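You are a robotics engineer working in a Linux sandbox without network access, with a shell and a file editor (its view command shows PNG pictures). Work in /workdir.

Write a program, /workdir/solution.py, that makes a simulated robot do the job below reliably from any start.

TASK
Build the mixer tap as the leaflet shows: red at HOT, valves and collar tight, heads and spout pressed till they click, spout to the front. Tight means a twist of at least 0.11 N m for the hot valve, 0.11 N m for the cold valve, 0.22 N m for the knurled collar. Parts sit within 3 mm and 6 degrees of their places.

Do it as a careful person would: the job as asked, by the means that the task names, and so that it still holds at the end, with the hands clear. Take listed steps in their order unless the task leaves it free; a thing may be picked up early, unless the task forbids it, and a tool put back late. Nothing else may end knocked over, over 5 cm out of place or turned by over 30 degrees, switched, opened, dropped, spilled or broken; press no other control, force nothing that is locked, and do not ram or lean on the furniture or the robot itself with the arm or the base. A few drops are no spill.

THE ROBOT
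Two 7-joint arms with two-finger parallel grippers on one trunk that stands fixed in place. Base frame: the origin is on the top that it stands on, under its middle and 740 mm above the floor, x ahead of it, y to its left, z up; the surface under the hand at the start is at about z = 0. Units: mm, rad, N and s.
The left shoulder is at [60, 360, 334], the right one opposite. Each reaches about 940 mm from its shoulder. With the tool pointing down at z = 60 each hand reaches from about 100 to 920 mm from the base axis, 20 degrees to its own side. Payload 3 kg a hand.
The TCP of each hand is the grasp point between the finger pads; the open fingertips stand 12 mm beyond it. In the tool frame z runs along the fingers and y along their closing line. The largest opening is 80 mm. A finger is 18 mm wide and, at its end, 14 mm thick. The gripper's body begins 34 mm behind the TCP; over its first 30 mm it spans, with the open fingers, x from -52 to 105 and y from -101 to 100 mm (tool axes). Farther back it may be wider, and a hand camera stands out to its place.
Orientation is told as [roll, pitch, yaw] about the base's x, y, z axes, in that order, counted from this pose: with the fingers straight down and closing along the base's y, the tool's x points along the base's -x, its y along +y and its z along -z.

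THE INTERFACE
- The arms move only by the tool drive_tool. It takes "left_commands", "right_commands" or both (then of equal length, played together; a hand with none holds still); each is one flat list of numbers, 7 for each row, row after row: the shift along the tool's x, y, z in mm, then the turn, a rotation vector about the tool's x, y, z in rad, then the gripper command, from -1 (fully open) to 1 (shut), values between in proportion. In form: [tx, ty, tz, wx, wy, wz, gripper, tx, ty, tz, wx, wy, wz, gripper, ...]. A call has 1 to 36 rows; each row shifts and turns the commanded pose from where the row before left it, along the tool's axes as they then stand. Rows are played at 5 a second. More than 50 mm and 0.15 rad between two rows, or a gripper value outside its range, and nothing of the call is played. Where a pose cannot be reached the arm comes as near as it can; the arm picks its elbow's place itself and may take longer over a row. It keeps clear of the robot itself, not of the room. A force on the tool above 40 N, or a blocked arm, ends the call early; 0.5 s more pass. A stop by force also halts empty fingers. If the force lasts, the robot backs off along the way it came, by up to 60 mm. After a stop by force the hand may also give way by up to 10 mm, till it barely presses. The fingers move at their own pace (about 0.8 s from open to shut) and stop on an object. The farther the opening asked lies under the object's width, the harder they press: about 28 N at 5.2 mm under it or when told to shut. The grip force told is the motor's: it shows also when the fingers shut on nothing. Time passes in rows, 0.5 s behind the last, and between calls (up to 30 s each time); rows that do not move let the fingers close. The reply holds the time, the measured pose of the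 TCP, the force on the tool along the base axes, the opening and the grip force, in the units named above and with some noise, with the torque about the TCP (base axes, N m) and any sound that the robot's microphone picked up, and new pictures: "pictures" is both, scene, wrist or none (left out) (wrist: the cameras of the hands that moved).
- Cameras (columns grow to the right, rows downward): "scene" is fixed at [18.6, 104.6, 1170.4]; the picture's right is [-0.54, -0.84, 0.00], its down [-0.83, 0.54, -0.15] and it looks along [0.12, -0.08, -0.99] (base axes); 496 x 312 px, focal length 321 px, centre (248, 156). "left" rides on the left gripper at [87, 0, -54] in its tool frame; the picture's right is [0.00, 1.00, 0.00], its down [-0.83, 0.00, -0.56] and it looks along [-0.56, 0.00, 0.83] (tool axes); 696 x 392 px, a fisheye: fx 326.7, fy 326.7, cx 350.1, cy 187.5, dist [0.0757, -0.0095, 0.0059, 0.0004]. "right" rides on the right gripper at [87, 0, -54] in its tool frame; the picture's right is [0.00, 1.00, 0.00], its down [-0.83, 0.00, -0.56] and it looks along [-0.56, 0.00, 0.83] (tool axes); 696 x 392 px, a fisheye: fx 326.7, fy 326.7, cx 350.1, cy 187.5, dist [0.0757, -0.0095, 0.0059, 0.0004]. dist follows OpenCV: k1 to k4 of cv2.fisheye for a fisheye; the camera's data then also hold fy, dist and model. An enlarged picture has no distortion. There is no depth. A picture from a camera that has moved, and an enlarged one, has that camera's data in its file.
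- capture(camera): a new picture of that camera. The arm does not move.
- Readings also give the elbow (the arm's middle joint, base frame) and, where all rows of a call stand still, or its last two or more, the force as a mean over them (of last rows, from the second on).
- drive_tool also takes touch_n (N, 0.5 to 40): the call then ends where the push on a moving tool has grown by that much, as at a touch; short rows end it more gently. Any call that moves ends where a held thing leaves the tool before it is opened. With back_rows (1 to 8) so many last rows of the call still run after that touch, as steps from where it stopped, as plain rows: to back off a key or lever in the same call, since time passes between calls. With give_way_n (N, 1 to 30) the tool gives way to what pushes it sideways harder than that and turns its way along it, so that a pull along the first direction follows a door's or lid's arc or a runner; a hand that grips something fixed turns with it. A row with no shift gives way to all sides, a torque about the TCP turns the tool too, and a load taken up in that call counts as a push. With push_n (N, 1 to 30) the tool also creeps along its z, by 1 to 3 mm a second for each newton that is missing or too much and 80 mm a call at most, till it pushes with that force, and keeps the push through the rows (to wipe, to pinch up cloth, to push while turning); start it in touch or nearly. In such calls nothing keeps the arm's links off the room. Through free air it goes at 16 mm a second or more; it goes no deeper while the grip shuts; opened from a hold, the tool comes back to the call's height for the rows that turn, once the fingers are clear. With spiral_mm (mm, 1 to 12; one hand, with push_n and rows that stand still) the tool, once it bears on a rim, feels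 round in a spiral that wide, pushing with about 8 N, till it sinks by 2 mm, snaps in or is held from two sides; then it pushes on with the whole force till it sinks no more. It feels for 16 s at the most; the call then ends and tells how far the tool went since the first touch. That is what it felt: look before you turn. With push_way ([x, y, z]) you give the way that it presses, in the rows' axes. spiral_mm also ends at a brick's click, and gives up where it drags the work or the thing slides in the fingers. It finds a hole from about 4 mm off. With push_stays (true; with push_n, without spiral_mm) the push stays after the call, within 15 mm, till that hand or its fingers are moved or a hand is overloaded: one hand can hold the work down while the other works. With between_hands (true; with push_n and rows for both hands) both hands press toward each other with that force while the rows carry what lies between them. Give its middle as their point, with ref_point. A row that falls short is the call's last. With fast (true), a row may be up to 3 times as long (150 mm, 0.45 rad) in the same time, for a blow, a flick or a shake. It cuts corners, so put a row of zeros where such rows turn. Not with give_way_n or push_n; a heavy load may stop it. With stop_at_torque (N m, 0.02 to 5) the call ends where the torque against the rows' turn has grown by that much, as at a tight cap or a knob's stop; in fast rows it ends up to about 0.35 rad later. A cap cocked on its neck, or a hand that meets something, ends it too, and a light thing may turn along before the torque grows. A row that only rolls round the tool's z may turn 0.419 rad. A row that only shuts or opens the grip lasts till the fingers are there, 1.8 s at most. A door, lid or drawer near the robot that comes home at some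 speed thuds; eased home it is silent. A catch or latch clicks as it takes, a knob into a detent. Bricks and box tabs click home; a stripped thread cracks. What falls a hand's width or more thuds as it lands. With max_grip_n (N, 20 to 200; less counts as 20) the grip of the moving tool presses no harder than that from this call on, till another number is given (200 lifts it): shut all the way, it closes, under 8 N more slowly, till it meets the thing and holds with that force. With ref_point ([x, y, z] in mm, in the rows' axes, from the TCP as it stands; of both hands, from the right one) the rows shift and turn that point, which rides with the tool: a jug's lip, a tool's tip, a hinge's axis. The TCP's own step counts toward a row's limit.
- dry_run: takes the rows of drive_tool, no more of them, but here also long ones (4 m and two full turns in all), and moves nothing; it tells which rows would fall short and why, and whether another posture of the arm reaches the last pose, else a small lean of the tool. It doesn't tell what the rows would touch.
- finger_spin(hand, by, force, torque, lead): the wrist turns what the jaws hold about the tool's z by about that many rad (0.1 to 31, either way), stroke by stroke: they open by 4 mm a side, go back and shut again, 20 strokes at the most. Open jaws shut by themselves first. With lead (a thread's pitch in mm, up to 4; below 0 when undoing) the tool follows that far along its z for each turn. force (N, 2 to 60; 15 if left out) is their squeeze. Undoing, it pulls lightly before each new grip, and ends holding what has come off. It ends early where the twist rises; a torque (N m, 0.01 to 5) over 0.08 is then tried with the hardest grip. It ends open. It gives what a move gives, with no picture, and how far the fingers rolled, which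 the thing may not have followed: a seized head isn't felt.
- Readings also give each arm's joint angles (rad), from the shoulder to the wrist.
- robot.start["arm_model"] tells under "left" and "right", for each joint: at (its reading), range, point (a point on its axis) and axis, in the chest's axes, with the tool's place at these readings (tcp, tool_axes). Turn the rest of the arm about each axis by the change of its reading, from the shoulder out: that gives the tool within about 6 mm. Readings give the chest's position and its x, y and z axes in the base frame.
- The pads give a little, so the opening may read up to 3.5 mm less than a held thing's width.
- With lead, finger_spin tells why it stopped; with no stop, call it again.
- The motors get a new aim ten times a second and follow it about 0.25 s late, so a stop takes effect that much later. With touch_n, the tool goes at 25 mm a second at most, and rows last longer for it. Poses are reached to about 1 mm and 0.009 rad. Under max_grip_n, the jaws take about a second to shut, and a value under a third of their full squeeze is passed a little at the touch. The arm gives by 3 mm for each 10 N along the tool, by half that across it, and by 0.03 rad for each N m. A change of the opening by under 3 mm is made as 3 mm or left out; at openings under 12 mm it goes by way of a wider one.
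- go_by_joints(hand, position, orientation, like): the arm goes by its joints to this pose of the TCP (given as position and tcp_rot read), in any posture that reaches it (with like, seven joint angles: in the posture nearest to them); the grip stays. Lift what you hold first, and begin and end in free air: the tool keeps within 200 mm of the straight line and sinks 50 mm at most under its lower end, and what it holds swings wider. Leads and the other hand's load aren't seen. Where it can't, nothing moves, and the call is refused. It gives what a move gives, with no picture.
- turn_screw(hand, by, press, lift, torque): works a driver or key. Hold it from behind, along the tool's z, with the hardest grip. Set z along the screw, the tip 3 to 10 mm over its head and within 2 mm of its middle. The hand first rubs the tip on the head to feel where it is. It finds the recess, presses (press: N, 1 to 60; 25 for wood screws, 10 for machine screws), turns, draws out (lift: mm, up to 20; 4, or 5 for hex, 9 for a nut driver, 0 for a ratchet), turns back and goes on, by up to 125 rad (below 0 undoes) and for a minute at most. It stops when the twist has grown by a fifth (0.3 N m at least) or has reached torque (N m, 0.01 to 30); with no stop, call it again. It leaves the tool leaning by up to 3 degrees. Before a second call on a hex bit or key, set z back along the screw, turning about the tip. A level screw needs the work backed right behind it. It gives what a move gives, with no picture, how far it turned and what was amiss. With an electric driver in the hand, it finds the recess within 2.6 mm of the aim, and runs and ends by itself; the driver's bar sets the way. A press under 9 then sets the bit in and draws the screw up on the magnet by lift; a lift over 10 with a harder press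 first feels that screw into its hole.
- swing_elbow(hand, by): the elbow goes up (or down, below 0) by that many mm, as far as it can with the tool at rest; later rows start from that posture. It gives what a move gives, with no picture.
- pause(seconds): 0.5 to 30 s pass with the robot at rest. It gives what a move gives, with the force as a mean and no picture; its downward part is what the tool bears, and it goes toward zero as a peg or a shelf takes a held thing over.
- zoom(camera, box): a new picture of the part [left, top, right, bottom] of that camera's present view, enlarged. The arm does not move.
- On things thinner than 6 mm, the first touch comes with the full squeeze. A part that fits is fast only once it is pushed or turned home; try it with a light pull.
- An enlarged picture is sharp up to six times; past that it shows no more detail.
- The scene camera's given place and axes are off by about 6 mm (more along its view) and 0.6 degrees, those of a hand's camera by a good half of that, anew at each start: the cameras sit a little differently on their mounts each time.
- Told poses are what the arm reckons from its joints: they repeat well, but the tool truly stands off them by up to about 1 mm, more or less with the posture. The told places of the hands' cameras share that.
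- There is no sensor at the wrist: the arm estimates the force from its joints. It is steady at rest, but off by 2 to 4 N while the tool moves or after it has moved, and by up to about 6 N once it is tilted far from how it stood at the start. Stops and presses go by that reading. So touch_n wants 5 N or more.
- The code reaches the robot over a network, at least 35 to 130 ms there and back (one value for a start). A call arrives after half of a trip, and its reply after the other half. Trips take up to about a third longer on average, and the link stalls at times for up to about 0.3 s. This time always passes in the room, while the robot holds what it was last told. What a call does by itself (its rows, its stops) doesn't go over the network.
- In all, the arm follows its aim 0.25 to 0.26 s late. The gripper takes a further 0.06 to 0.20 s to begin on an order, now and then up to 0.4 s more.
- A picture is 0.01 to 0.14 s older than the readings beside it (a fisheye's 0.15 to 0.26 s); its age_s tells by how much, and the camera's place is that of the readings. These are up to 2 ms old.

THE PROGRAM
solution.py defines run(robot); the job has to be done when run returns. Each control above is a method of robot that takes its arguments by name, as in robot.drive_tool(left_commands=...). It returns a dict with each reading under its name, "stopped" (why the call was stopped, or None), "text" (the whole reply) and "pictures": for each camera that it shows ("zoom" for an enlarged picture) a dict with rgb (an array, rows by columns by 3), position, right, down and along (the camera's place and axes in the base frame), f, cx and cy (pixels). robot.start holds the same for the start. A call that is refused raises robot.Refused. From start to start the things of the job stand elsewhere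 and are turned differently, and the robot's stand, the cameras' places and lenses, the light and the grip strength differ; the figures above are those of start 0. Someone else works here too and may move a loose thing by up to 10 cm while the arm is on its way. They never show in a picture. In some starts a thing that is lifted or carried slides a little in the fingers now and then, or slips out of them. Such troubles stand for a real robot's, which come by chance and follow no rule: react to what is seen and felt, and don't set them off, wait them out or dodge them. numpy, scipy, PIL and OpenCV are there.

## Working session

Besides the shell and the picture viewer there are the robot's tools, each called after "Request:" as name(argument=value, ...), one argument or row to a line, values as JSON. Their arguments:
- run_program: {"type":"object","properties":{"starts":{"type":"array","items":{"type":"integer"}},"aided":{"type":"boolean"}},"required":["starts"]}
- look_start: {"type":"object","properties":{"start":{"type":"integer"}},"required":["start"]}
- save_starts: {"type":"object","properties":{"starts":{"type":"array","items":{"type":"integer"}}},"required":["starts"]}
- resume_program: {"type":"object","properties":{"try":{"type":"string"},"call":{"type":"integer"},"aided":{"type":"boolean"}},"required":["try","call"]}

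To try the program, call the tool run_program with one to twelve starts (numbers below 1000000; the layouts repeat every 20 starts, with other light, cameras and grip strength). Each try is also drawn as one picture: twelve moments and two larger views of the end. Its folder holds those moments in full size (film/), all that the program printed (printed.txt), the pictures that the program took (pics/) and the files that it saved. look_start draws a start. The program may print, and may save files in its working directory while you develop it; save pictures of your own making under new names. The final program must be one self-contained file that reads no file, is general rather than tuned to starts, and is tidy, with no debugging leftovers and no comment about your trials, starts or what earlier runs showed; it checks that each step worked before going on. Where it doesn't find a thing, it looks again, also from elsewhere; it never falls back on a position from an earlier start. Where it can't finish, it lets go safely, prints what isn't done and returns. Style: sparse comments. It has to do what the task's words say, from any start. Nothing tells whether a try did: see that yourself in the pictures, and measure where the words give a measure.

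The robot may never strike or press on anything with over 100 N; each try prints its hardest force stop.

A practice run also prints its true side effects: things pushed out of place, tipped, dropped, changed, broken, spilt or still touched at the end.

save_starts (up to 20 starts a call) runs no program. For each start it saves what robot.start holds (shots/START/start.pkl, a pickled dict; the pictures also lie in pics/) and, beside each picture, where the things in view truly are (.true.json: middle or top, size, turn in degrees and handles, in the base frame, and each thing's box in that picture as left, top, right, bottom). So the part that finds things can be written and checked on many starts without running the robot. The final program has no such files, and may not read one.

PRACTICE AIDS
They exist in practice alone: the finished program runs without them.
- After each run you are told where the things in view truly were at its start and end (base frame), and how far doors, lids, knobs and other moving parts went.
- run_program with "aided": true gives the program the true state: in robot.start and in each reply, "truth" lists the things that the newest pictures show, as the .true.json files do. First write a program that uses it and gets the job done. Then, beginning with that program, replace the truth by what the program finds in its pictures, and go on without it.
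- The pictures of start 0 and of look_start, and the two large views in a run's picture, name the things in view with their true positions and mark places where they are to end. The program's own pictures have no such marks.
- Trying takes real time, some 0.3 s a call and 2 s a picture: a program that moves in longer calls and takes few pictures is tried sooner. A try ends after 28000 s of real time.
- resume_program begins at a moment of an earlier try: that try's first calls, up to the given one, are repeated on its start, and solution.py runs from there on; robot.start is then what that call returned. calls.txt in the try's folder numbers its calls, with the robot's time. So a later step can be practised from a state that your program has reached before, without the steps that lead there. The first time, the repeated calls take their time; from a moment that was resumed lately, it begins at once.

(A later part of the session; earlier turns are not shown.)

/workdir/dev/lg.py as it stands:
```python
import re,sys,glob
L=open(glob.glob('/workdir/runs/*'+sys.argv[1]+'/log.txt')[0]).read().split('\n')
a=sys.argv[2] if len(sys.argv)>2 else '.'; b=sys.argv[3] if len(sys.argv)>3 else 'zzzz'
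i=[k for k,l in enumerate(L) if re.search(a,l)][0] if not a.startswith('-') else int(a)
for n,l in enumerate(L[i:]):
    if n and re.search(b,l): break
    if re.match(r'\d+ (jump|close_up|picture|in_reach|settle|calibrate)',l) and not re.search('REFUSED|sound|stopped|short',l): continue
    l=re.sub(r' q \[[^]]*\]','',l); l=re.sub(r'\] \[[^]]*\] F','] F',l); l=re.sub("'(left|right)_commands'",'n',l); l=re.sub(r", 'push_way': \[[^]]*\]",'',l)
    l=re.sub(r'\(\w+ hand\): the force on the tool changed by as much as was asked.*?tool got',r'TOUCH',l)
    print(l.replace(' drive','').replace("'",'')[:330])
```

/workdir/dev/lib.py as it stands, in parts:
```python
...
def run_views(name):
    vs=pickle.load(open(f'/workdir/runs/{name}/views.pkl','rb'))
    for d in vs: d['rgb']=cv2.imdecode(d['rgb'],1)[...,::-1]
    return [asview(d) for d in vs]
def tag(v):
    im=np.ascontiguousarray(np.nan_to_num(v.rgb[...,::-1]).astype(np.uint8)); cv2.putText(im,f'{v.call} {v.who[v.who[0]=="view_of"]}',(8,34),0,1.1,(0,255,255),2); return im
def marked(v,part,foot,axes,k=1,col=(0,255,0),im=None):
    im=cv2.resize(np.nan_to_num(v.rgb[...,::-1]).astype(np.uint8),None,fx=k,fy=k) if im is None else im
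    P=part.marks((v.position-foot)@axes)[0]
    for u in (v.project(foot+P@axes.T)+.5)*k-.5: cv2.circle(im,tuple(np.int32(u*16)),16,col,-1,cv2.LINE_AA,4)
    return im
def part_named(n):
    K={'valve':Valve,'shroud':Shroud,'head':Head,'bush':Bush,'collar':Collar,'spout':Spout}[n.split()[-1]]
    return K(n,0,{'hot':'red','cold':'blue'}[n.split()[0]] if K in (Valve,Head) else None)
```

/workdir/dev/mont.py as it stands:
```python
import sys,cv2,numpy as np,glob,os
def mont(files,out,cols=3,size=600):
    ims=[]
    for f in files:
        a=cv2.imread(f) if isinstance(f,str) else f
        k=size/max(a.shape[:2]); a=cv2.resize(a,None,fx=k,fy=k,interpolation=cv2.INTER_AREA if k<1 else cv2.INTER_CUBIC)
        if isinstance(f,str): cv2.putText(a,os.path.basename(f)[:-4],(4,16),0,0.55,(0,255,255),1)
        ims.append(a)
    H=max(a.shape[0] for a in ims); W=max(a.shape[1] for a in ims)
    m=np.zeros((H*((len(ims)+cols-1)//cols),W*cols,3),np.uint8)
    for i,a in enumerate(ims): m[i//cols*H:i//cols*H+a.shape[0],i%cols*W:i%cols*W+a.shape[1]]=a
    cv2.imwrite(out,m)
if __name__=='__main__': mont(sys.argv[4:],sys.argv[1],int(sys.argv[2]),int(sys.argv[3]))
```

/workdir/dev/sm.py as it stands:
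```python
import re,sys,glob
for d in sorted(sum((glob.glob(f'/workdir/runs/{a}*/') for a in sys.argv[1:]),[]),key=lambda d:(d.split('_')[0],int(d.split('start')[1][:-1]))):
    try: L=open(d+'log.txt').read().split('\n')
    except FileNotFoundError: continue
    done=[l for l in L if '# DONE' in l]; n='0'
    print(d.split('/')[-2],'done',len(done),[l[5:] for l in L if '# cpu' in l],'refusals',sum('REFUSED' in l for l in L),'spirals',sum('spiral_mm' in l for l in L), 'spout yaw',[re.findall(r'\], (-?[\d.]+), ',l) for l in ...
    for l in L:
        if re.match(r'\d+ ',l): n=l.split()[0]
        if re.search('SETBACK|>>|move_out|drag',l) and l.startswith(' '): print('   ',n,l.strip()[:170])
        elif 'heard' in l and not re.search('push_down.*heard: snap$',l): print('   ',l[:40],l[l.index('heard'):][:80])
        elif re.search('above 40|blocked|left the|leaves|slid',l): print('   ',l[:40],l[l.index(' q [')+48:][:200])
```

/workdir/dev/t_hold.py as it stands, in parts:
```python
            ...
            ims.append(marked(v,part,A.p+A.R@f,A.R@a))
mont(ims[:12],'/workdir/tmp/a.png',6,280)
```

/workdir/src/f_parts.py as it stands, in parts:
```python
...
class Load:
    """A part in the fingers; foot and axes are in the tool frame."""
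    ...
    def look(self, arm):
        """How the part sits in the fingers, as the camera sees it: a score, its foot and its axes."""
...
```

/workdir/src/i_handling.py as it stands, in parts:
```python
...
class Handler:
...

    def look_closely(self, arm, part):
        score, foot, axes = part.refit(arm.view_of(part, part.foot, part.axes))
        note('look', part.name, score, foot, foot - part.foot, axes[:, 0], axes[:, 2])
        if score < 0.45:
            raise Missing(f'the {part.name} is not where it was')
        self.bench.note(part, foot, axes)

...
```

Request:
run_program(
  starts=[0,1,2,3,4,5,6,7,9,10,11,12],
  aided=true,
)

```text
start 0: the program ran to its end; ended at 994 s after 639 calls; force stops 0; side effects: none; picture: runs/025_start0/film.png
truly, at the start (base frame, mm): valve shroud middle [186.0, 77.0, 22.0], turned -69.0 degrees; spout bush middle [124.0, 192.0, 13.0], turned 69.0 degrees; hot valve middle [384.0, 489.0, 11.0], turned -19.0 degrees; hot tap head middle [366.0, -278.0, 16.0], turned 123.0 degrees; cold valve middle [315.0, 363.0, 33.0], turned -90.0 degrees; cold tap head middle [250.0, -230.0, 16.0], turned 176.0 degrees; knurled collar middle [193.0, 6.0, 10.0], turned -77.0 degrees; swan neck spout middle [317.0, -150.0, 115.0], turned -90.0 degrees; leaflet middle [578.0, 74.0, 133.0], turned -93.0 degrees; thread tape reel middle [740.0, -410.0, 8.0], turned -90.0 degrees
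truly, at the end (base frame, mm): valve shroud middle [274.0, 191.0, 104.0], turned 139.0 degrees; valve shroud middle [275.0, 11.0, 104.0], turned 84.0 degrees; spout bush middle [275.0, 100.0, 103.0], turned 59.0 degrees; hot valve middle [275.0, 190.0, 113.0], turned -105.0 degrees; hot tap head middle [275.0, 190.0, 143.0], turned 108.0 degrees; cold valve middle [275.0, 10.0, 113.0], turned -127.0 degrees; cold tap head middle [275.0, 10.0, 143.0], turned 157.0 degrees; knurled collar middle [185.0, -12.0, 10.0], turned -73.0 degrees; swan neck spout middle [317.0, -150.0, 115.0], turned -90.0 degrees
Stopped: the collar slipped out of the fingers. Not fitted: collar, spout.

start 1: the program ran to its end; ended at 171 s after 155 calls; force stops 0; side effects: mx valve cold is still touched; picture: runs/025_start1/film.png
truly, at the start (base frame, mm): valve shroud middle [223.0, 540.0, 22.0], turned -171.0 degrees; valve shroud middle [175.0, 674.0, 22.0], turned 5.0 degrees; spout bush middle [394.0, 243.0, 13.0], turned -30.0 degrees; hot valve middle [299.0, 621.0, 11.0], turned 109.0 degrees; hot tap head middle [369.0, -164.0, 16.0], turned -91.0 degrees; cold valve middle [315.0, 463.0, 33.0], turned -90.0 degrees; knurled collar middle [95.0, 51.0, 10.0], turned -73.0 degrees; swan neck spout middle [317.0, -50.0, 115.0], turned -90.0 degrees; leaflet middle [588.0, 275.0, 133.0], turned -93.0 degrees
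truly, at the end (base frame, mm): valve shroud middle [223.0, 540.0, 22.0], turned -171.0 degrees; valve shroud middle [175.0, 674.0, 22.0], turned 5.0 degrees; spout bush middle [394.0, 243.0, 13.0], turned -30.0 degrees; hot valve middle [299.0, 621.0, 11.0], turned 109.0 degrees; hot tap head middle [369.0, -164.0, 16.0], turned -91.0 degrees; cold valve middle [392.0, 361.0, 736.0], turned -165.0 degrees; cold tap head middle [143.0, -167.0, 16.0], turned 18.0 degrees; knurled collar middle [95.0, 51.0, 10.0], turned -73.0 degrees; swan neck spout middle [317.0, -50.0, 115.0], turned -90.0 degrees
Stopped: the cold valve did not go home. Not fitted: hot valve, cold valve, hot shroud, cold shroud, hot head, cold head, bush, collar, spout.

start 2: the program ran to its end; ended at 1161 s after 751 calls; force stops 4, the hardest at 54 N; side effects: none; picture: runs/025_start2/film.png
truly, at the start (base frame, mm): valve shroud middle [112.0, 108.0, 22.0], turned 117.0 degrees; valve shroud middle [384.0, 203.0, 22.0], turned -145.0 degrees; spout bush middle [148.0, 224.0, 13.0], turned -162.0 degrees; hot valve middle [442.0, 341.0, 11.0], turned 73.0 degrees; hot tap head middle [400.0, -371.0, 16.0], turned -119.0 degrees; cold valve middle [315.0, 263.0, 33.0], turned -90.0 degrees; cold tap head middle [289.0, -351.0, 16.0], turned -76.0 degrees; knurled collar middle [131.0, -226.0, 10.0], turned -77.0 degrees; swan neck spout middle [317.0, -250.0, 115.0], turned -90.0 degrees; leaflet middle [594.0, 8.0, 133.0], turned -71.0 degrees
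truly, at the end (base frame, mm): valve shroud middle [276.0, -90.0, 104.0], turned 56.0 degrees; valve shroud middle [275.0, 91.0, 104.0], turned 44.0 degrees; spout bush middle [275.0, 0.0, 103.0], turned -118.0 degrees; hot valve middle [275.0, 90.0, 113.0], turned -141.0 degrees; hot tap head middle [275.0, 90.0, 143.0], turned -148.0 degrees; cold valve middle [275.0, -90.0, 113.0], turned 128.0 degrees; cold tap head middle [275.0, -90.0, 143.0], turned 130.0 degrees; knurled collar middle [275.0, 0.0, 109.0], turned -122.0 degrees; swan neck spout middle [317.0, -243.0, 115.0], turned -101.0 degrees
Stopped: the spout slipped out of the fingers. Not fitted: spout.

start 3: the program ran to its end; ended at 173 s after 159 calls; force stops 0; side effects: mx valve hot is still touched; picture: runs/025_start3/film.png
truly, at the start (base frame, mm): valve shroud middle [416.0, 249.0, 22.0], turned -103.0 degrees; valve shroud middle [420.0, 374.0, 22.0], turned 26.0 degrees; spout bush middle [125.0, 577.0, 13.0], turned -53.0 degrees; hot valve middle [315.0, 518.0, 33.0], turned -90.0 degrees; hot tap head middle [311.0, -173.0, 16.0], turned -98.0 degrees; cold valve middle [329.0, 398.0, 12.0], turned 39.0 degrees; cold tap head middle [195.0, -134.0, 16.0], turned 166.0 degrees; knurled collar middle [108.0, -18.0, 10.0], turned -129.0 degrees; swan neck spout middle [317.0, -50.0, 115.0], turned -90.0 degrees; leaflet middle [578.0, 194.0, 133.0], turned -94.0 degrees
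truly, at the end (base frame, mm): valve shroud middle [416.0, 249.0, 22.0], turned -103.0 degrees; valve shroud middle [420.0, 374.0, 22.0], turned 26.0 degrees; spout bush middle [125.0, 577.0, 13.0], turned -53.0 degrees; hot valve middle [395.0, 357.0, 732.0], turned -113.0 degrees; hot tap head middle [311.0, -173.0, 16.0], turned -98.0 degrees; cold valve middle [329.0, 398.0, 12.0], turned 39.0 degrees; cold tap head middle [195.0, -134.0, 16.0], turned 166.0 degrees; knurled collar middle [108.0, -18.0, 10.0], turned -129.0 degrees; swan neck spout middle [317.0, -50.0, 115.0], turned -90.0 degrees
Stopped: the hot valve did not go home. Not fitted: hot valve, cold valve, hot shroud, cold shroud, hot head, cold head, bush, collar, spout.

start 4: the program ran to its end; ended at 1157 s after 693 calls; force stops 0; side effects: none; picture: runs/025_start4/film.png
truly, at the start (base frame, mm): valve shroud middle [95.0, 95.0, 22.0], turned 105.0 degrees; valve shroud middle [366.0, 206.0, 22.0], turned -32.0 degrees; spout bush middle [92.0, 179.0, 13.0], turned -63.0 degrees; hot valve middle [333.0, 481.0, 11.0], turned 149.0 degrees; hot tap head middle [296.0, -206.0, 16.0], turned -81.0 degrees; cold valve middle [315.0, 363.0, 33.0], turned -90.0 degrees; cold tap head middle [121.0, -114.0, 16.0], turned 153.0 degrees; knurled collar middle [137.0, -42.0, 10.0], turned -76.0 degrees; swan neck spout middle [317.0, -150.0, 115.0], turned -90.0 degrees; leaflet middle [608.0, 133.0, 133.0], turned -91.0 degrees
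truly, at the end (base frame, mm): valve shroud middle [274.0, 189.0, 104.0], turned 90.0 degrees; valve shroud middle [275.0, 10.0, 104.0], turned -53.0 degrees; spout bush middle [275.0, 101.0, 102.0], turned -76.0 degrees; hot valve middle [275.0, 190.0, 113.0], turned -103.0 degrees; hot tap head middle [275.0, 190.0, 143.0], turned -51.0 degrees; cold valve middle [275.0, 10.0, 113.0], turned -106.0 degrees; cold tap head middle [275.0, 10.0, 143.0], turned 138.0 degrees; knurled collar middle [275.0, 100.0, 109.0], turned -162.0 degrees; swan neck spout middle [216.0, 100.0, 195.0], turned -90.0 degrees

start 5: the program ran to its end; ended at 160 s after 144 calls; force stops 0; side effects: none; picture: runs/025_start5/film.png
truly, at the start (base frame, mm): valve shroud middle [68.0, 150.0, 22.0], turned -160.0 degrees; valve shroud middle [412.0, 377.0, 22.0], turned -7.0 degrees; spout bush middle [490.0, 432.0, 13.0], turned -74.0 degrees; hot valve middle [254.0, 569.0, 11.0], turned -175.0 degrees; hot tap head middle [381.0, -260.0, 16.0], turned -114.0 degrees; cold valve middle [315.0, 363.0, 33.0], turned -90.0 degrees; cold tap head middle [268.0, -223.0, 16.0], turned -55.0 degrees; knurled collar middle [125.0, -97.0, 10.0], turned -106.0 degrees; swan neck spout middle [317.0, -150.0, 115.0], turned -90.0 degrees; leaflet middle [544.0, 96.0, 133.0], turned -85.0 degrees; thread tape reel middle [740.0, -410.0, 8.0], turned -90.0 degrees
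truly, at the end (base frame, mm): valve shroud middle [68.0, 150.0, 22.0], turned -160.0 degrees; valve shroud middle [412.0, 377.0, 22.0], turned -7.0 degrees; spout bush middle [490.0, 432.0, 13.0], turned -74.0 degrees; hot valve middle [254.0, 569.0, 11.0], turned -175.0 degrees; hot tap head middle [381.0, -260.0, 16.0], turned -114.0 degrees; cold valve middle [315.0, 363.0, 33.0], turned -90.0 degrees; cold tap head middle [268.0, -223.0, 16.0], turned -55.0 degrees; knurled collar middle [125.0, -97.0, 10.0], turned -106.0 degrees; swan neck spout middle [317.0, -150.0, 115.0], turned -90.0 degrees
Stopped: the cold valve is not where it was. Not fitted: hot valve, cold valve, hot shroud, cold shroud, hot head, cold head, bush, collar, spout.

start 6: the program ran to its end; ended at 385 s after 249 calls; force stops 0; side effects: none; picture: runs/025_start6/film.png
truly, at the start (base frame, mm): valve shroud middle [375.0, 291.0, 22.0], turned -36.0 degrees; valve shroud middle [210.0, 319.0, 22.0], turned 98.0 degrees; spout bush middle [211.0, 563.0, 13.0], turned 146.0 degrees; hot valve middle [315.0, 418.0, 33.0], turned -90.0 degrees; hot tap head middle [326.0, -248.0, 16.0], turned -87.0 degrees; cold valve middle [315.0, 363.0, 33.0], turned -90.0 degrees; cold tap head middle [206.0, -273.0, 16.0], turned -114.0 degrees; knurled collar middle [105.0, -38.0, 10.0], turned -125.0 degrees; swan neck spout middle [317.0, -150.0, 115.0], turned -90.0 degrees; leaflet middle [566.0, 40.0, 133.0], turned -76.0 degrees
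truly, at the end (base frame, mm): valve shroud middle [375.0, 291.0, 22.0], turned -36.0 degrees; valve shroud middle [210.0, 319.0, 22.0], turned 98.0 degrees; spout bush middle [211.0, 563.0, 13.0], turned 146.0 degrees; hot valve middle [275.0, 190.0, 113.0], turned -82.0 degrees; hot tap head middle [326.0, -248.0, 16.0], turned -87.0 degrees; cold valve middle [315.0, 363.0, 33.0], turned -90.0 degrees; cold tap head middle [206.0, -273.0, 16.0], turned -114.0 degrees; knurled collar middle [105.0, -38.0, 10.0], turned -125.0 degrees; swan neck spout middle [317.0, -150.0, 115.0], turned -90.0 degrees
Stopped: the cold valve is not where it was. Not fitted: cold valve, hot shroud, cold shroud, hot head, cold head, bush, collar, spout.

start 7: the program ran to its end; ended at 646 s after 388 calls; force stops 0; side effects: none; picture: runs/025_start7/film.png
truly, at the start (base frame, mm): valve shroud middle [371.0, 166.0, 22.0], turned 5.0 degrees; valve shroud middle [149.0, 253.0, 22.0], turned -2.0 degrees; spout bush middle [110.0, 122.0, 13.0], turned -8.0 degrees; hot valve middle [315.0, 418.0, 33.0], turned -90.0 degrees; hot tap head middle [431.0, -225.0, 16.0], turned -89.0 degrees; cold valve middle [315.0, 363.0, 33.0], turned -90.0 degrees; cold tap head middle [134.0, -128.0, 16.0], turned -127.0 degrees; knurled collar middle [161.0, 11.0, 10.0], turned -90.0 degrees; swan neck spout middle [317.0, -150.0, 115.0], turned -90.0 degrees; leaflet middle [543.0, 196.0, 133.0], turned -86.0 degrees; thread tape reel middle [740.0, -410.0, 8.0], turned -90.0 degrees
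truly, at the end (base frame, mm): valve shroud middle [274.0, 189.0, 104.0], turned -7.0 degrees; valve shroud middle [149.0, 253.0, 22.0], turned -2.0 degrees; spout bush middle [110.0, 122.0, 13.0], turned -8.0 degrees; hot valve middle [275.0, 190.0, 113.0], turned -105.0 degrees; hot tap head middle [431.0, -225.0, 16.0], turned -89.0 degrees; cold valve middle [275.0, 10.0, 113.0], turned -106.0 degrees; cold tap head middle [134.0, -128.0, 16.0], turned -127.0 degrees; knurled collar middle [161.0, 11.0, 10.0], turned -90.0 degrees; swan neck spout middle [317.0, -150.0, 115.0], turned -90.0 degrees
Stopped: the right arm falls short. Not fitted: cold shroud, hot head, cold head, bush, collar, spout.

start 9: the program ran to its end; ended at 630 s after 391 calls; force stops 0; side effects: none; picture: runs/025_start9/film.png
truly, at the start (base frame, mm): valve shroud middle [420.0, 509.0, 22.0], turned 150.0 degrees; valve shroud middle [188.0, 248.0, 22.0], turned 68.0 degrees; spout bush middle [230.0, 472.0, 13.0], turned -71.0 degrees; hot valve middle [432.0, 603.0, 11.0], turned 81.0 degrees; hot tap head middle [454.0, -111.0, 16.0], turned 149.0 degrees; cold valve middle [315.0, 463.0, 33.0], turned -90.0 degrees; cold tap head middle [182.0, -153.0, 16.0], turned -88.0 degrees; knurled collar middle [114.0, 73.0, 10.0], turned -117.0 degrees; swan neck spout middle [317.0, -50.0, 115.0], turned -90.0 degrees; leaflet middle [559.0, 233.0, 133.0], turned -91.0 degrees
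truly, at the end (base frame, mm): valve shroud middle [420.0, 509.0, 22.0], turned 150.0 degrees; valve shroud middle [188.0, 248.0, 22.0], turned 68.0 degrees; spout bush middle [230.0, 472.0, 13.0], turned -71.0 degrees; hot valve middle [275.0, 290.0, 113.0], turned -73.0 degrees; hot tap head middle [454.0, -111.0, 16.0], turned 149.0 degrees; cold valve middle [275.0, 110.0, 113.0], turned -158.0 degrees; cold tap head middle [182.0, -153.0, 16.0], turned -88.0 degrees; knurled collar middle [114.0, 73.0, 10.0], turned -117.0 degrees; swan neck spout middle [317.0, -50.0, 115.0], turned -90.0 degrees
Stopped: the left arm falls short. Not fitted: hot shroud, cold shroud, hot head, cold head, bush, collar, spout.

start 10: the program ran to its end; ended at 1234 s after 795 calls; force stops 0; side effects: none; picture: runs/025_start10/film.png
truly, at the start (base frame, mm): valve shroud middle [220.0, 111.0, 22.0], turned 141.0 degrees; valve shroud middle [135.0, 174.0, 22.0], turned 104.0 degrees; hot valve middle [315.0, 218.0, 33.0], turned -90.0 degrees; hot tap head middle [395.0, -475.0, 16.0], turned -170.0 degrees; cold valve middle [300.0, 100.0, 11.0], turned 53.0 degrees; cold tap head middle [279.0, -442.0, 16.0], turned -69.0 degrees; knurled collar middle [85.0, -204.0, 10.0], turned -58.0 degrees; swan neck spout middle [317.0, -350.0, 115.0], turned -90.0 degrees; leaflet middle [565.0, -156.0, 133.0], turned -76.0 degrees
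truly, at the end (base frame, mm): valve shroud middle [275.0, -10.0, 104.0], turned 126.0 degrees; valve shroud middle [275.0, -190.0, 104.0], turned -106.0 degrees; spout bush middle [275.0, -100.0, 102.0], turned 164.0 degrees; hot valve middle [275.0, -10.0, 113.0], turned -142.0 degrees; hot tap head middle [275.0, -10.0, 143.0], turned 175.0 degrees; cold valve middle [275.0, -190.0, 113.0], turned -17.0 degrees; cold tap head middle [275.0, -190.0, 143.0], turned 37.0 degrees; knurled collar middle [275.0, -100.0, 109.0], turned -70.0 degrees; swan neck spout middle [216.0, -100.0, 195.0], turned -90.0 degrees

start 11: the program ran to its end; ended at 148 s after 148 calls; force stops 0; side effects: mx valve cold is still touched; picture: runs/025_start11/film.png
truly, at the start (base frame, mm): valve shroud middle [391.0, 424.0, 22.0], turned -35.0 degrees; valve shroud middle [188.0, 137.0, 22.0], turned 74.0 degrees; spout bush middle [374.0, 196.0, 13.0], turned -87.0 degrees; hot valve middle [311.0, 382.0, 11.0], turned -110.0 degrees; hot tap head middle [310.0, -333.0, 16.0], turned -98.0 degrees; cold valve middle [315.0, 263.0, 33.0], turned -90.0 degrees; cold tap head middle [222.0, -330.0, 16.0], turned -120.0 degrees; knurled collar middle [174.0, -141.0, 10.0], turned -93.0 degrees; swan neck spout middle [317.0, -250.0, 115.0], turned -90.0 degrees; leaflet middle [589.0, 78.0, 133.0], turned -105.0 degrees; thread tape reel middle [740.0, -510.0, 8.0], turned -90.0 degrees
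truly, at the end (base frame, mm): valve shroud middle [391.0, 424.0, 22.0], turned -35.0 degrees; valve shroud middle [188.0, 137.0, 22.0], turned 74.0 degrees; spout bush middle [374.0, 196.0, 13.0], turned -87.0 degrees; hot valve middle [311.0, 382.0, 11.0], turned -110.0 degrees; hot tap head middle [310.0, -333.0, 16.0], turned -98.0 degrees; cold valve middle [394.0, -362.0, 718.0], turned 120.0 degrees; cold tap head middle [222.0, -330.0, 16.0], turned -120.0 degrees; knurled collar middle [174.0, -141.0, 10.0], turned -93.0 degrees; swan neck spout middle [317.0, -250.0, 115.0], turned -90.0 degrees
Stopped: the right hand met something. Not fitted: hot valve, cold valve, hot shroud, cold shroud, hot head, cold head, bush, collar, spout.

start 12: the program ran to its end; ended at 787 s after 478 calls; force stops 0; side effects: none; picture: runs/025_start12/film.png
truly, at the start (base frame, mm): valve shroud middle [430.0, 220.0, 22.0], turned -117.0 degrees; valve shroud middle [364.0, 133.0, 22.0], turned 157.0 degrees; spout bush middle [104.0, 209.0, 13.0], turned -149.0 degrees; hot valve middle [315.0, 418.0, 33.0], turned -90.0 degrees; hot tap head middle [324.0, -260.0, 16.0], turned -81.0 degrees; cold valve middle [315.0, 363.0, 33.0], turned -90.0 degrees; cold tap head middle [188.0, -241.0, 16.0], turned -117.0 degrees; knurled collar middle [101.0, -9.0, 10.0], turned -122.0 degrees; swan neck spout middle [317.0, -150.0, 115.0], turned -90.0 degrees; leaflet middle [614.0, 35.0, 133.0], turned -102.0 degrees
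truly, at the end (base frame, mm): valve shroud middle [276.0, 10.0, 104.0], turned -131.0 degrees; valve shroud middle [274.0, 190.0, 104.0], turned 142.0 degrees; spout bush middle [104.0, 209.0, 13.0], turned -149.0 degrees; hot valve middle [275.0, 190.0, 113.0], turned -99.0 degrees; hot tap head middle [275.0, 190.0, 143.0], turned -97.0 degrees; cold valve middle [275.0, 10.0, 113.0], turned -110.0 degrees; cold tap head middle [275.0, 10.0, 143.0], turned -130.0 degrees; knurled collar middle [101.0, -9.0, 10.0], turned -122.0 degrees; swan neck spout middle [317.0, -150.0, 115.0], turned -90.0 degrees
Stopped: the right hand met something. Not fitted: bush, collar, spout.
```

```bash
cd /workdir; python dev/sm.py 025
```

```text
025_start0 done 7 ['cpu 83.37'] refusals 7 spirals 6 spout yaw []
    583 # SETBACK the bush did not go home
    611 # move_out collar -3.68
    620 # SETBACK no room at the collar
    620 # move_out collar None
    620 # SETBACK no hand can get at the collar
    620 # move_out collar -3.64
    634 line<reach<take drive r  985.3 [186. topped in row 3 (right hand): the held thing left the tool; the commanded pose is now the measured one
    634 # SETBACK the collar slipped out of the fingers
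    634 >> Stopped: the collar slipped out of the fingers. Not fitted: collar, spout.
025_start1 done 0 ['cpu 24.53'] refusals 0 spirals 3 spout yaw []
    130 # SETBACK the cold valve did not go home
    141 # SETBACK the cold valve did not go home
    152 # SETBACK the cold valve did not go home
    152 >> Stopped: the cold valve did not go home. Not fitted: hot valve, cold valve, hot shroud, cold shroud, hot head, cold head, bush, collar, spout.
025_start2 done 8 ['cpu 56.97'] refusals 7 spirals 3 spout yaw []
    258 # move_out hot valve -0.17
    594 # SETBACK no free way for the left arm
    743 # SETBACK the right hand was held up
    746 # SETBACK the right arm was stopped on its way
    748 # SETBACK the spout slipped out of the fingers
    748 >> Stopped: the spout slipped out of the fingers. Not fitted: spout.
025_start3 done 0 ['cpu 22.19'] refusals 0 spirals 3 spout yaw []
    132 # SETBACK the hot valve did not go home
    144 # SETBACK the hot valve did not go home
    156 # SETBACK the hot valve did not go home
    156 >> Stopped: the hot valve did not go home. Not fitted: hot valve, cold valve, hot shroud, cold shroud, hot head, cold head, bush, collar, spout.
025_start4 done 9 ['cpu 45.84'] refusals 0 spirals 3 spout yaw [['-90.0']]
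    224 # SETBACK the hot valve did not go home
    377 line<withdraw<take drive r  610.5 [3 topped in row 1 (right hand): the held thing left the tool; the commanded pose is now the measured one
    377 # SETBACK the cold shroud slipped out of the fingers
025_start5 done 0 ['cpu 33.87'] refusals 0 spirals 0 spout yaw []
    105 # SETBACK the cold valve is not where it was
    125 # SETBACK the cold valve is not where it was
    141 # SETBACK the cold valve is not where it was
    141 >> Stopped: the cold valve is not where it was. Not fitted: hot valve, cold valve, hot shroud, cold shroud, hot head, cold head, bush, collar, spout.
025_start6 done 1 ['cpu 37.39'] refusals 0 spirals 0 spout yaw []
    209 # SETBACK the cold valve is not where it was
    225 # SETBACK the cold valve is not where it was
    245 # SETBACK the cold valve is not where it was
    245 >> Stopped: the cold valve is not where it was. Not fitted: cold valve, hot shroud, cold shroud, hot head, cold head, bush, collar, spout.
025_start7 done 3 ['cpu 48.25'] refusals 0 spirals 1 spout yaw []
    359 # move_out cold shroud -1.19
    371 # SETBACK the right arm falls short
    380 # SETBACK the right arm falls short
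    380 # move_out cold shroud -1.18
    386 # SETBACK the right arm falls short
    386 >> Stopped: the right arm falls short. Not fitted: cold shroud, hot head, cold head, bush, collar, spout.
025_start9 done 2 ['cpu 45.56'] refusals 0 spirals 1 spout yaw []
    372 # SETBACK the right arm falls short
    372 # move_out hot shroud -1.91
    378 # SETBACK the right arm falls short
    378 # move_out hot shroud -2.22
    388 # SETBACK the left arm falls short
    388 >> Stopped: the left arm falls short. Not fitted: hot shroud, cold shroud, hot head, cold head, bush, collar, spout.
025_start10 done 9 ['cpu 53.09'] refusals 0 spirals 2 spout yaw [['-90.0']]
    239 # move_out cold valve -1.5
    600 # SETBACK the left arm falls short
025_start11 done 0 ['cpu 24.17'] refusals 0 spirals 0 spout yaw []
    123 line<reach<take drive r  112.7 [314. topped in row 3 (right hand): the held thing left the tool; the commanded pose is now the measured one
    123 # SETBACK the right hand was held up
    134 # SETBACK the right hand met something
    145 # SETBACK the right hand met something
    145 >> Stopped: the right hand met something. Not fitted: hot valve, cold valve, hot shroud, cold shroud, hot head, cold head, bush, collar, spout.
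025_start12 done 6 ['cpu 48.36'] refusals 4 spirals 1 spout yaw []
    454 # SETBACK the right arm falls short
    461 # SETBACK the right arm falls short
    474 # SETBACK the right hand met something
    474 >> Stopped: the right hand met something. Not fitted: bush, collar, spout.
```

```bash
cd /workdir && for s in 1 3 11; do echo "--- $s"; python dev/lg.py 025_start$s '=====' 'SETBACK' | cut -c1-330; done; echo; python dev/lg.py 025_start11 'SETBACK' | head -12 | cut -c1-200; for s in 5 6; do grep '# look' runs/025_start$s/log.txt; done
```

```text
--- 1
   # ===== cold valve -1.61
97 set_opening<take<fetch l  91.6 [391.5, 360.0, 738.7] F [0.0, -0.4, 1.5] Tz 0.02 w 38.0
   # look cold valve 0.92 [315.29 462.49   4.  ] [ 0.76 -0.23  0.  ] [1.   0.01 0.  ] [0. 0. 1.]
105 line<reach<descend l  102.5 [323.6, 466.3, 100.1] F [2.0, 0.6, 0.2] Tz -0.03 w 38.0
107 line<descend<take l {n: 13, touch_n: 10} 105.7 [315.7, 463.2, 36.7] F [0.9, 0.4, 0.6] Tz 0.14 w 38.0
112 set_opening<take<fetch l  110.2 [314.8, 462.3, 36.0] F [1.0, 0.3, 1.7] Tz -0.02 w 20.9
113 line<reach<take l  111.3 [315.1, 462.3, 54.2] F [0.8, -0.9, -0.1] Tz -0.16 w 20.9
114 line<withdraw<take l  113.1 [323.7, 466.1, 100.0] F [-0.2, -1.1, -0.6] Tz -0.08 w 20.9
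   # hold 0.57 [ 3.65 -0.24 -1.96] [ 0.7  -0.81 -0.23] TRUE off [1.3 0.1 0.3] tilt 1 vs 0
   # updated TRUE off [-2.7  0.1  2.1] tilt 1 vs 1
   # hold 0.61 [-0.64 -0.19  0.67] [ 0.35  0.15 -0.02] TRUE off [-2.5  0.1  2.2] tilt 0 vs 0
   # aim 0.65 [274.38 110.25   0.  ] [ 0.38 -1.75  0.  ]
125 line<reach<descend l  125.0 [276.4, 108.3, 196.7] F [1.5, -0.7, 0.1] Tz -0.16 w 20.9
127 line<descend<insert l {n: 13, touch_n: 10} 128.3 [277.3, 108.7, 136.3] F [0.1, 0.4, -0.1] Tz 0.24 w 20.9
129 line<insert l {n: 10, touch_n: 6} 130.5 [276.6, 109.0, 132.1] F [0.8, -0.4, 1.4] Tz 0.27 w 20.9 stopped in row 5 TOUCH
   # foot [274.36 110.74 103.08]
130 push_down<insert l {n: 10, push_n: 10, spiral_mm: 4} 136.4 [276.1, 109.2, 121.6] F [0.7, 0.7, 0.3] Tz 0.21 w 20.9 the left tool went since the first touch: [0.0, 0.0, 0.0] stopped in row 10 (left hand): it sank and bears again, or is held from two sides; the commanded pose is now the measured one
   # foot [273.89 110.88  92.57]
--- 3
   # ===== hot valve -2.17
105 set_opening<take<fetch l  95.3 [391.8, 359.9, 738.5] F [0.6, -0.5, -0.6] Tz 0.16 w 37.7
   # look hot valve 0.85 [315.21 517.36   4.  ] [ 0.09 -0.34  0.  ] [1.   0.02 0.  ] [0. 0. 1.]
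112 line<reach<descend l  103.8 [335.1, 514.8, 97.9] F [-2.2, -0.4, -1.3] Tz 0.22 w 37.7
114 line<descend<take l {n: 14, touch_n: 10} 107.2 [314.4, 517.4, 36.3] F [0.2, -0.9, -1.1] Tz 0.2 w 37.7
117 set_opening<take<fetch l  109.9 [315.5, 517.5, 36.0] F [-0.5, -2.1, -0.9] Tz 0.01 w 23.7
118 line<reach<take l  111.1 [314.8, 517.0, 54.1] F [-0.9, -0.1, -2.7] Tz -0.02 w 23.7
119 line<withdraw<take l  113.0 [334.8, 515.0, 98.1] F [-0.8, -0.6, -2.6] Tz 0.03 w 23.7
   # hold 0.57 [ 3.43 -0.06 -2.29] [ 0.33  0.07 -0.08] TRUE off [ 0.4 -0.2  0.1] tilt 0 vs 0
   # updated TRUE off [-3.  -0.2  2.5] tilt 0 vs 0
   # hold 0.59 [-0.15  0.02  0.14] [-0.05  0.14  0.01] TRUE off [-3.4 -0.3  2.2] tilt 0 vs 0
   # aim 0.46 [274.24 289.95   0.  ] [ 0.24 -0.05  0.  ]
128 line<reach<descend l  121.3 [276.2, 290.4, 195.3] F [-0.5, -0.3, -3.1] Tz 0.22 w 23.7
130 line<descend<insert l {n: 13, touch_n: 10} 124.5 [276.2, 290.0, 134.8] F [0.1, -0.5, -0.1] Tz 0.31 w 23.7
131 line<insert l {n: 9, touch_n: 6} 127.0 [276.5, 290.1, 121.8] F [-2.0, -0.4, 0.4] Tz 0.18 w 22.6 stopped in row 9 TOUCH
   # foot [274.74 289.85  93.62]
132 push_down<insert l {n: 10, push_n: 10, spiral_mm: 4} 131.6 [277.1, 290.1, 121.7] F [-1.1, -0.6, -0.8] Tz 0.13 w 22.2 the left tool went since the first touch: [0.6, 0.0, -0.1] stopped in row 10 (left hand): it sank and bears again, or is held from two sides; the commanded pose is now the measured one
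   # foot [275.34 289.82  93.52]
--- 11
   # ===== cold valve -0.9
110 set_opening<take<fetch r  95.6 [329.6, -540.0, 429.6] F [-1.4, 1.1, -0.9] Tz 0.17 w 38.1
   # look cold valve 0.89 [314.7  261.93   4.  ] [ 0.45 -0.29  0.  ] [ 1.   -0.01  0.  ] [0. 0. 1.]
115 line<reach<descend r  103.8 [315.1, 261.2, 101.1] F [0.1, -0.5, 0.2] Tz 0.31 w 38.1
117 line<descend<take r {n: 14, touch_n: 10} 107.2 [315.2, 263.6, 36.0] F [-2.4, -1.8, 0.6] Tz 0.15 w 38.1
122 set_opening<take<fetch r  111.5 [314.1, 262.5, 35.9] F [-1.5, -1.6, -0.1] Tz 0.05 w 23.7
123 line<reach<take r  112.7 [314.3, 262.5, 54.3] F [-0.6, -1.7, -1.2] Tz 0.06 w 7.8 stopped in row 3 (right hand): the held thing left the tool; the commanded pose is now the measured one

   # SETBACK the right hand was held up
125 line<withdraw<back_off r  116.0 [314.3, 261.6, 101.2] F [-1.2, -0.3, -0.2] Tz 0.11 w 7.8
   # hold 0.04 [-5.9   1.39 -3.99] [-0.35 -7.03 -0.04] TRUE off [-0.3 -0.3 17.9] tilt 0 vs 0
   # aim 0.73 [275.04 -90.54   0.  ] [ 1.04 -2.54  0.  ]
132 line<reach<descend r  123.6 [274.1, -89.9, 199.6] F [0.0, -0.6, -0.8] Tz 0.14 w 7.8
134 line<descend<insert r {n: 13, touch_n: 10} 127.1 [274.6, -89.7, 139.9] F [0.3, -1.9, 1.5] Tz 0.18 w 7.8 stopped in row 13 TOUCH
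   # SETBACK the right hand met something
135 line<withdraw<back_off r  129.2 [275.0, -90.5, 199.0] F [-1.1, -0.2, -0.7] Tz 0.03 w 7.8
   # hold 0.05 [-6.1   0.49 -2.86] [ 0.4  -3.05  0.01] TRUE off [ 0.6 -0.2 17.7] tilt 0 vs 0
   # aim 0.77 [274.85 -89.93   0.  ] [-0.19  0.6   0.  ]
143 line<reach<descend r  138.8 [274.7, -89.9, 199.5] F [-0.3, 0.1, -0.8] Tz 0.03 w 7.8
145 line<descend<insert r {n: 13, touch_n: 10} 142.3 [276.0, -89.4, 139.2] F [-0.9, -1.6, 1.0] Tz 0.28 w 7.8 stopped in row 13 TOUCH
   # look cold valve 0.41 [314.34 363.56   4.  ] [0.08 2.81 0.  ] [1.   0.02 0.  ] [0. 0. 1.]
   # look cold valve 0.42 [314.13 363.46   4.  ] [-0.77  2.12  0.  ] [ 1.   -0.04  0.  ] [0. 0. 1.]
   # look cold valve 0.42 [314.53 363.47   4.  ] [0.   1.62 0.  ] [ 1.   -0.03  0.  ] [0. 0. 1.]
   # look hot valve 0.62 [314.95 417.98   4.  ] [-0.25  0.28  0.  ] [ 1. -0.  0.] [0. 0. 1.]
   # look cold valve 0.44 [314.18 363.04   4.  ] [-0.43 -0.13  0.  ] [ 1.   -0.09  0.  ] [0. 0. 1.]
   # look cold valve 0.43 [314.39 362.98   4.  ] [-0.68  0.59  0.  ] [1.   0.01 0.  ] [0. 0. 1.]
   # look cold valve 0.43 [314.2 363.1   4. ] [-1.29  1.42  0.  ] [1.   0.04 0.  ] [0. 0. 1.]
```

```bash
cd /workdir/dev && cat > x2.py <<'EOF'
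from lib import *
ims=[]
for run in ('025_start1','025_start3','025_start5','025_start6','025_start4','025_start0'):
    n=0
    for v in run_views(run):
        if 'look' in v.who and v.load and 'valve' in v.load[0]:
            n+=1
            if n>4 or (n>2 and run[-1] in '136'): continue
            part=part_named(v.load[0]); L=Load.__new__(Load); L.part=part; _,L.foot,L.axes=v.load
            class A: p=v.tool_p; R=v.tool_R; view_of=lambda *a: v
            s,f,a=L.look(A); im=marked(v,part,A.p+A.R@f,A.R@a); cv2.putText(im,f'{run[9:]} {v.call} {s:.2f}',(8,34),0,1.1,(0,255,255),2); ims.append(im)
        elif 'look_closely' in v.who and run[-1] in '56' and v.call in (105,209): ims.append(tag(v))
mont(ims,'/workdir/tmp/a.png',4,480)
EOF
python x2.py
```

```text
(no output)
```

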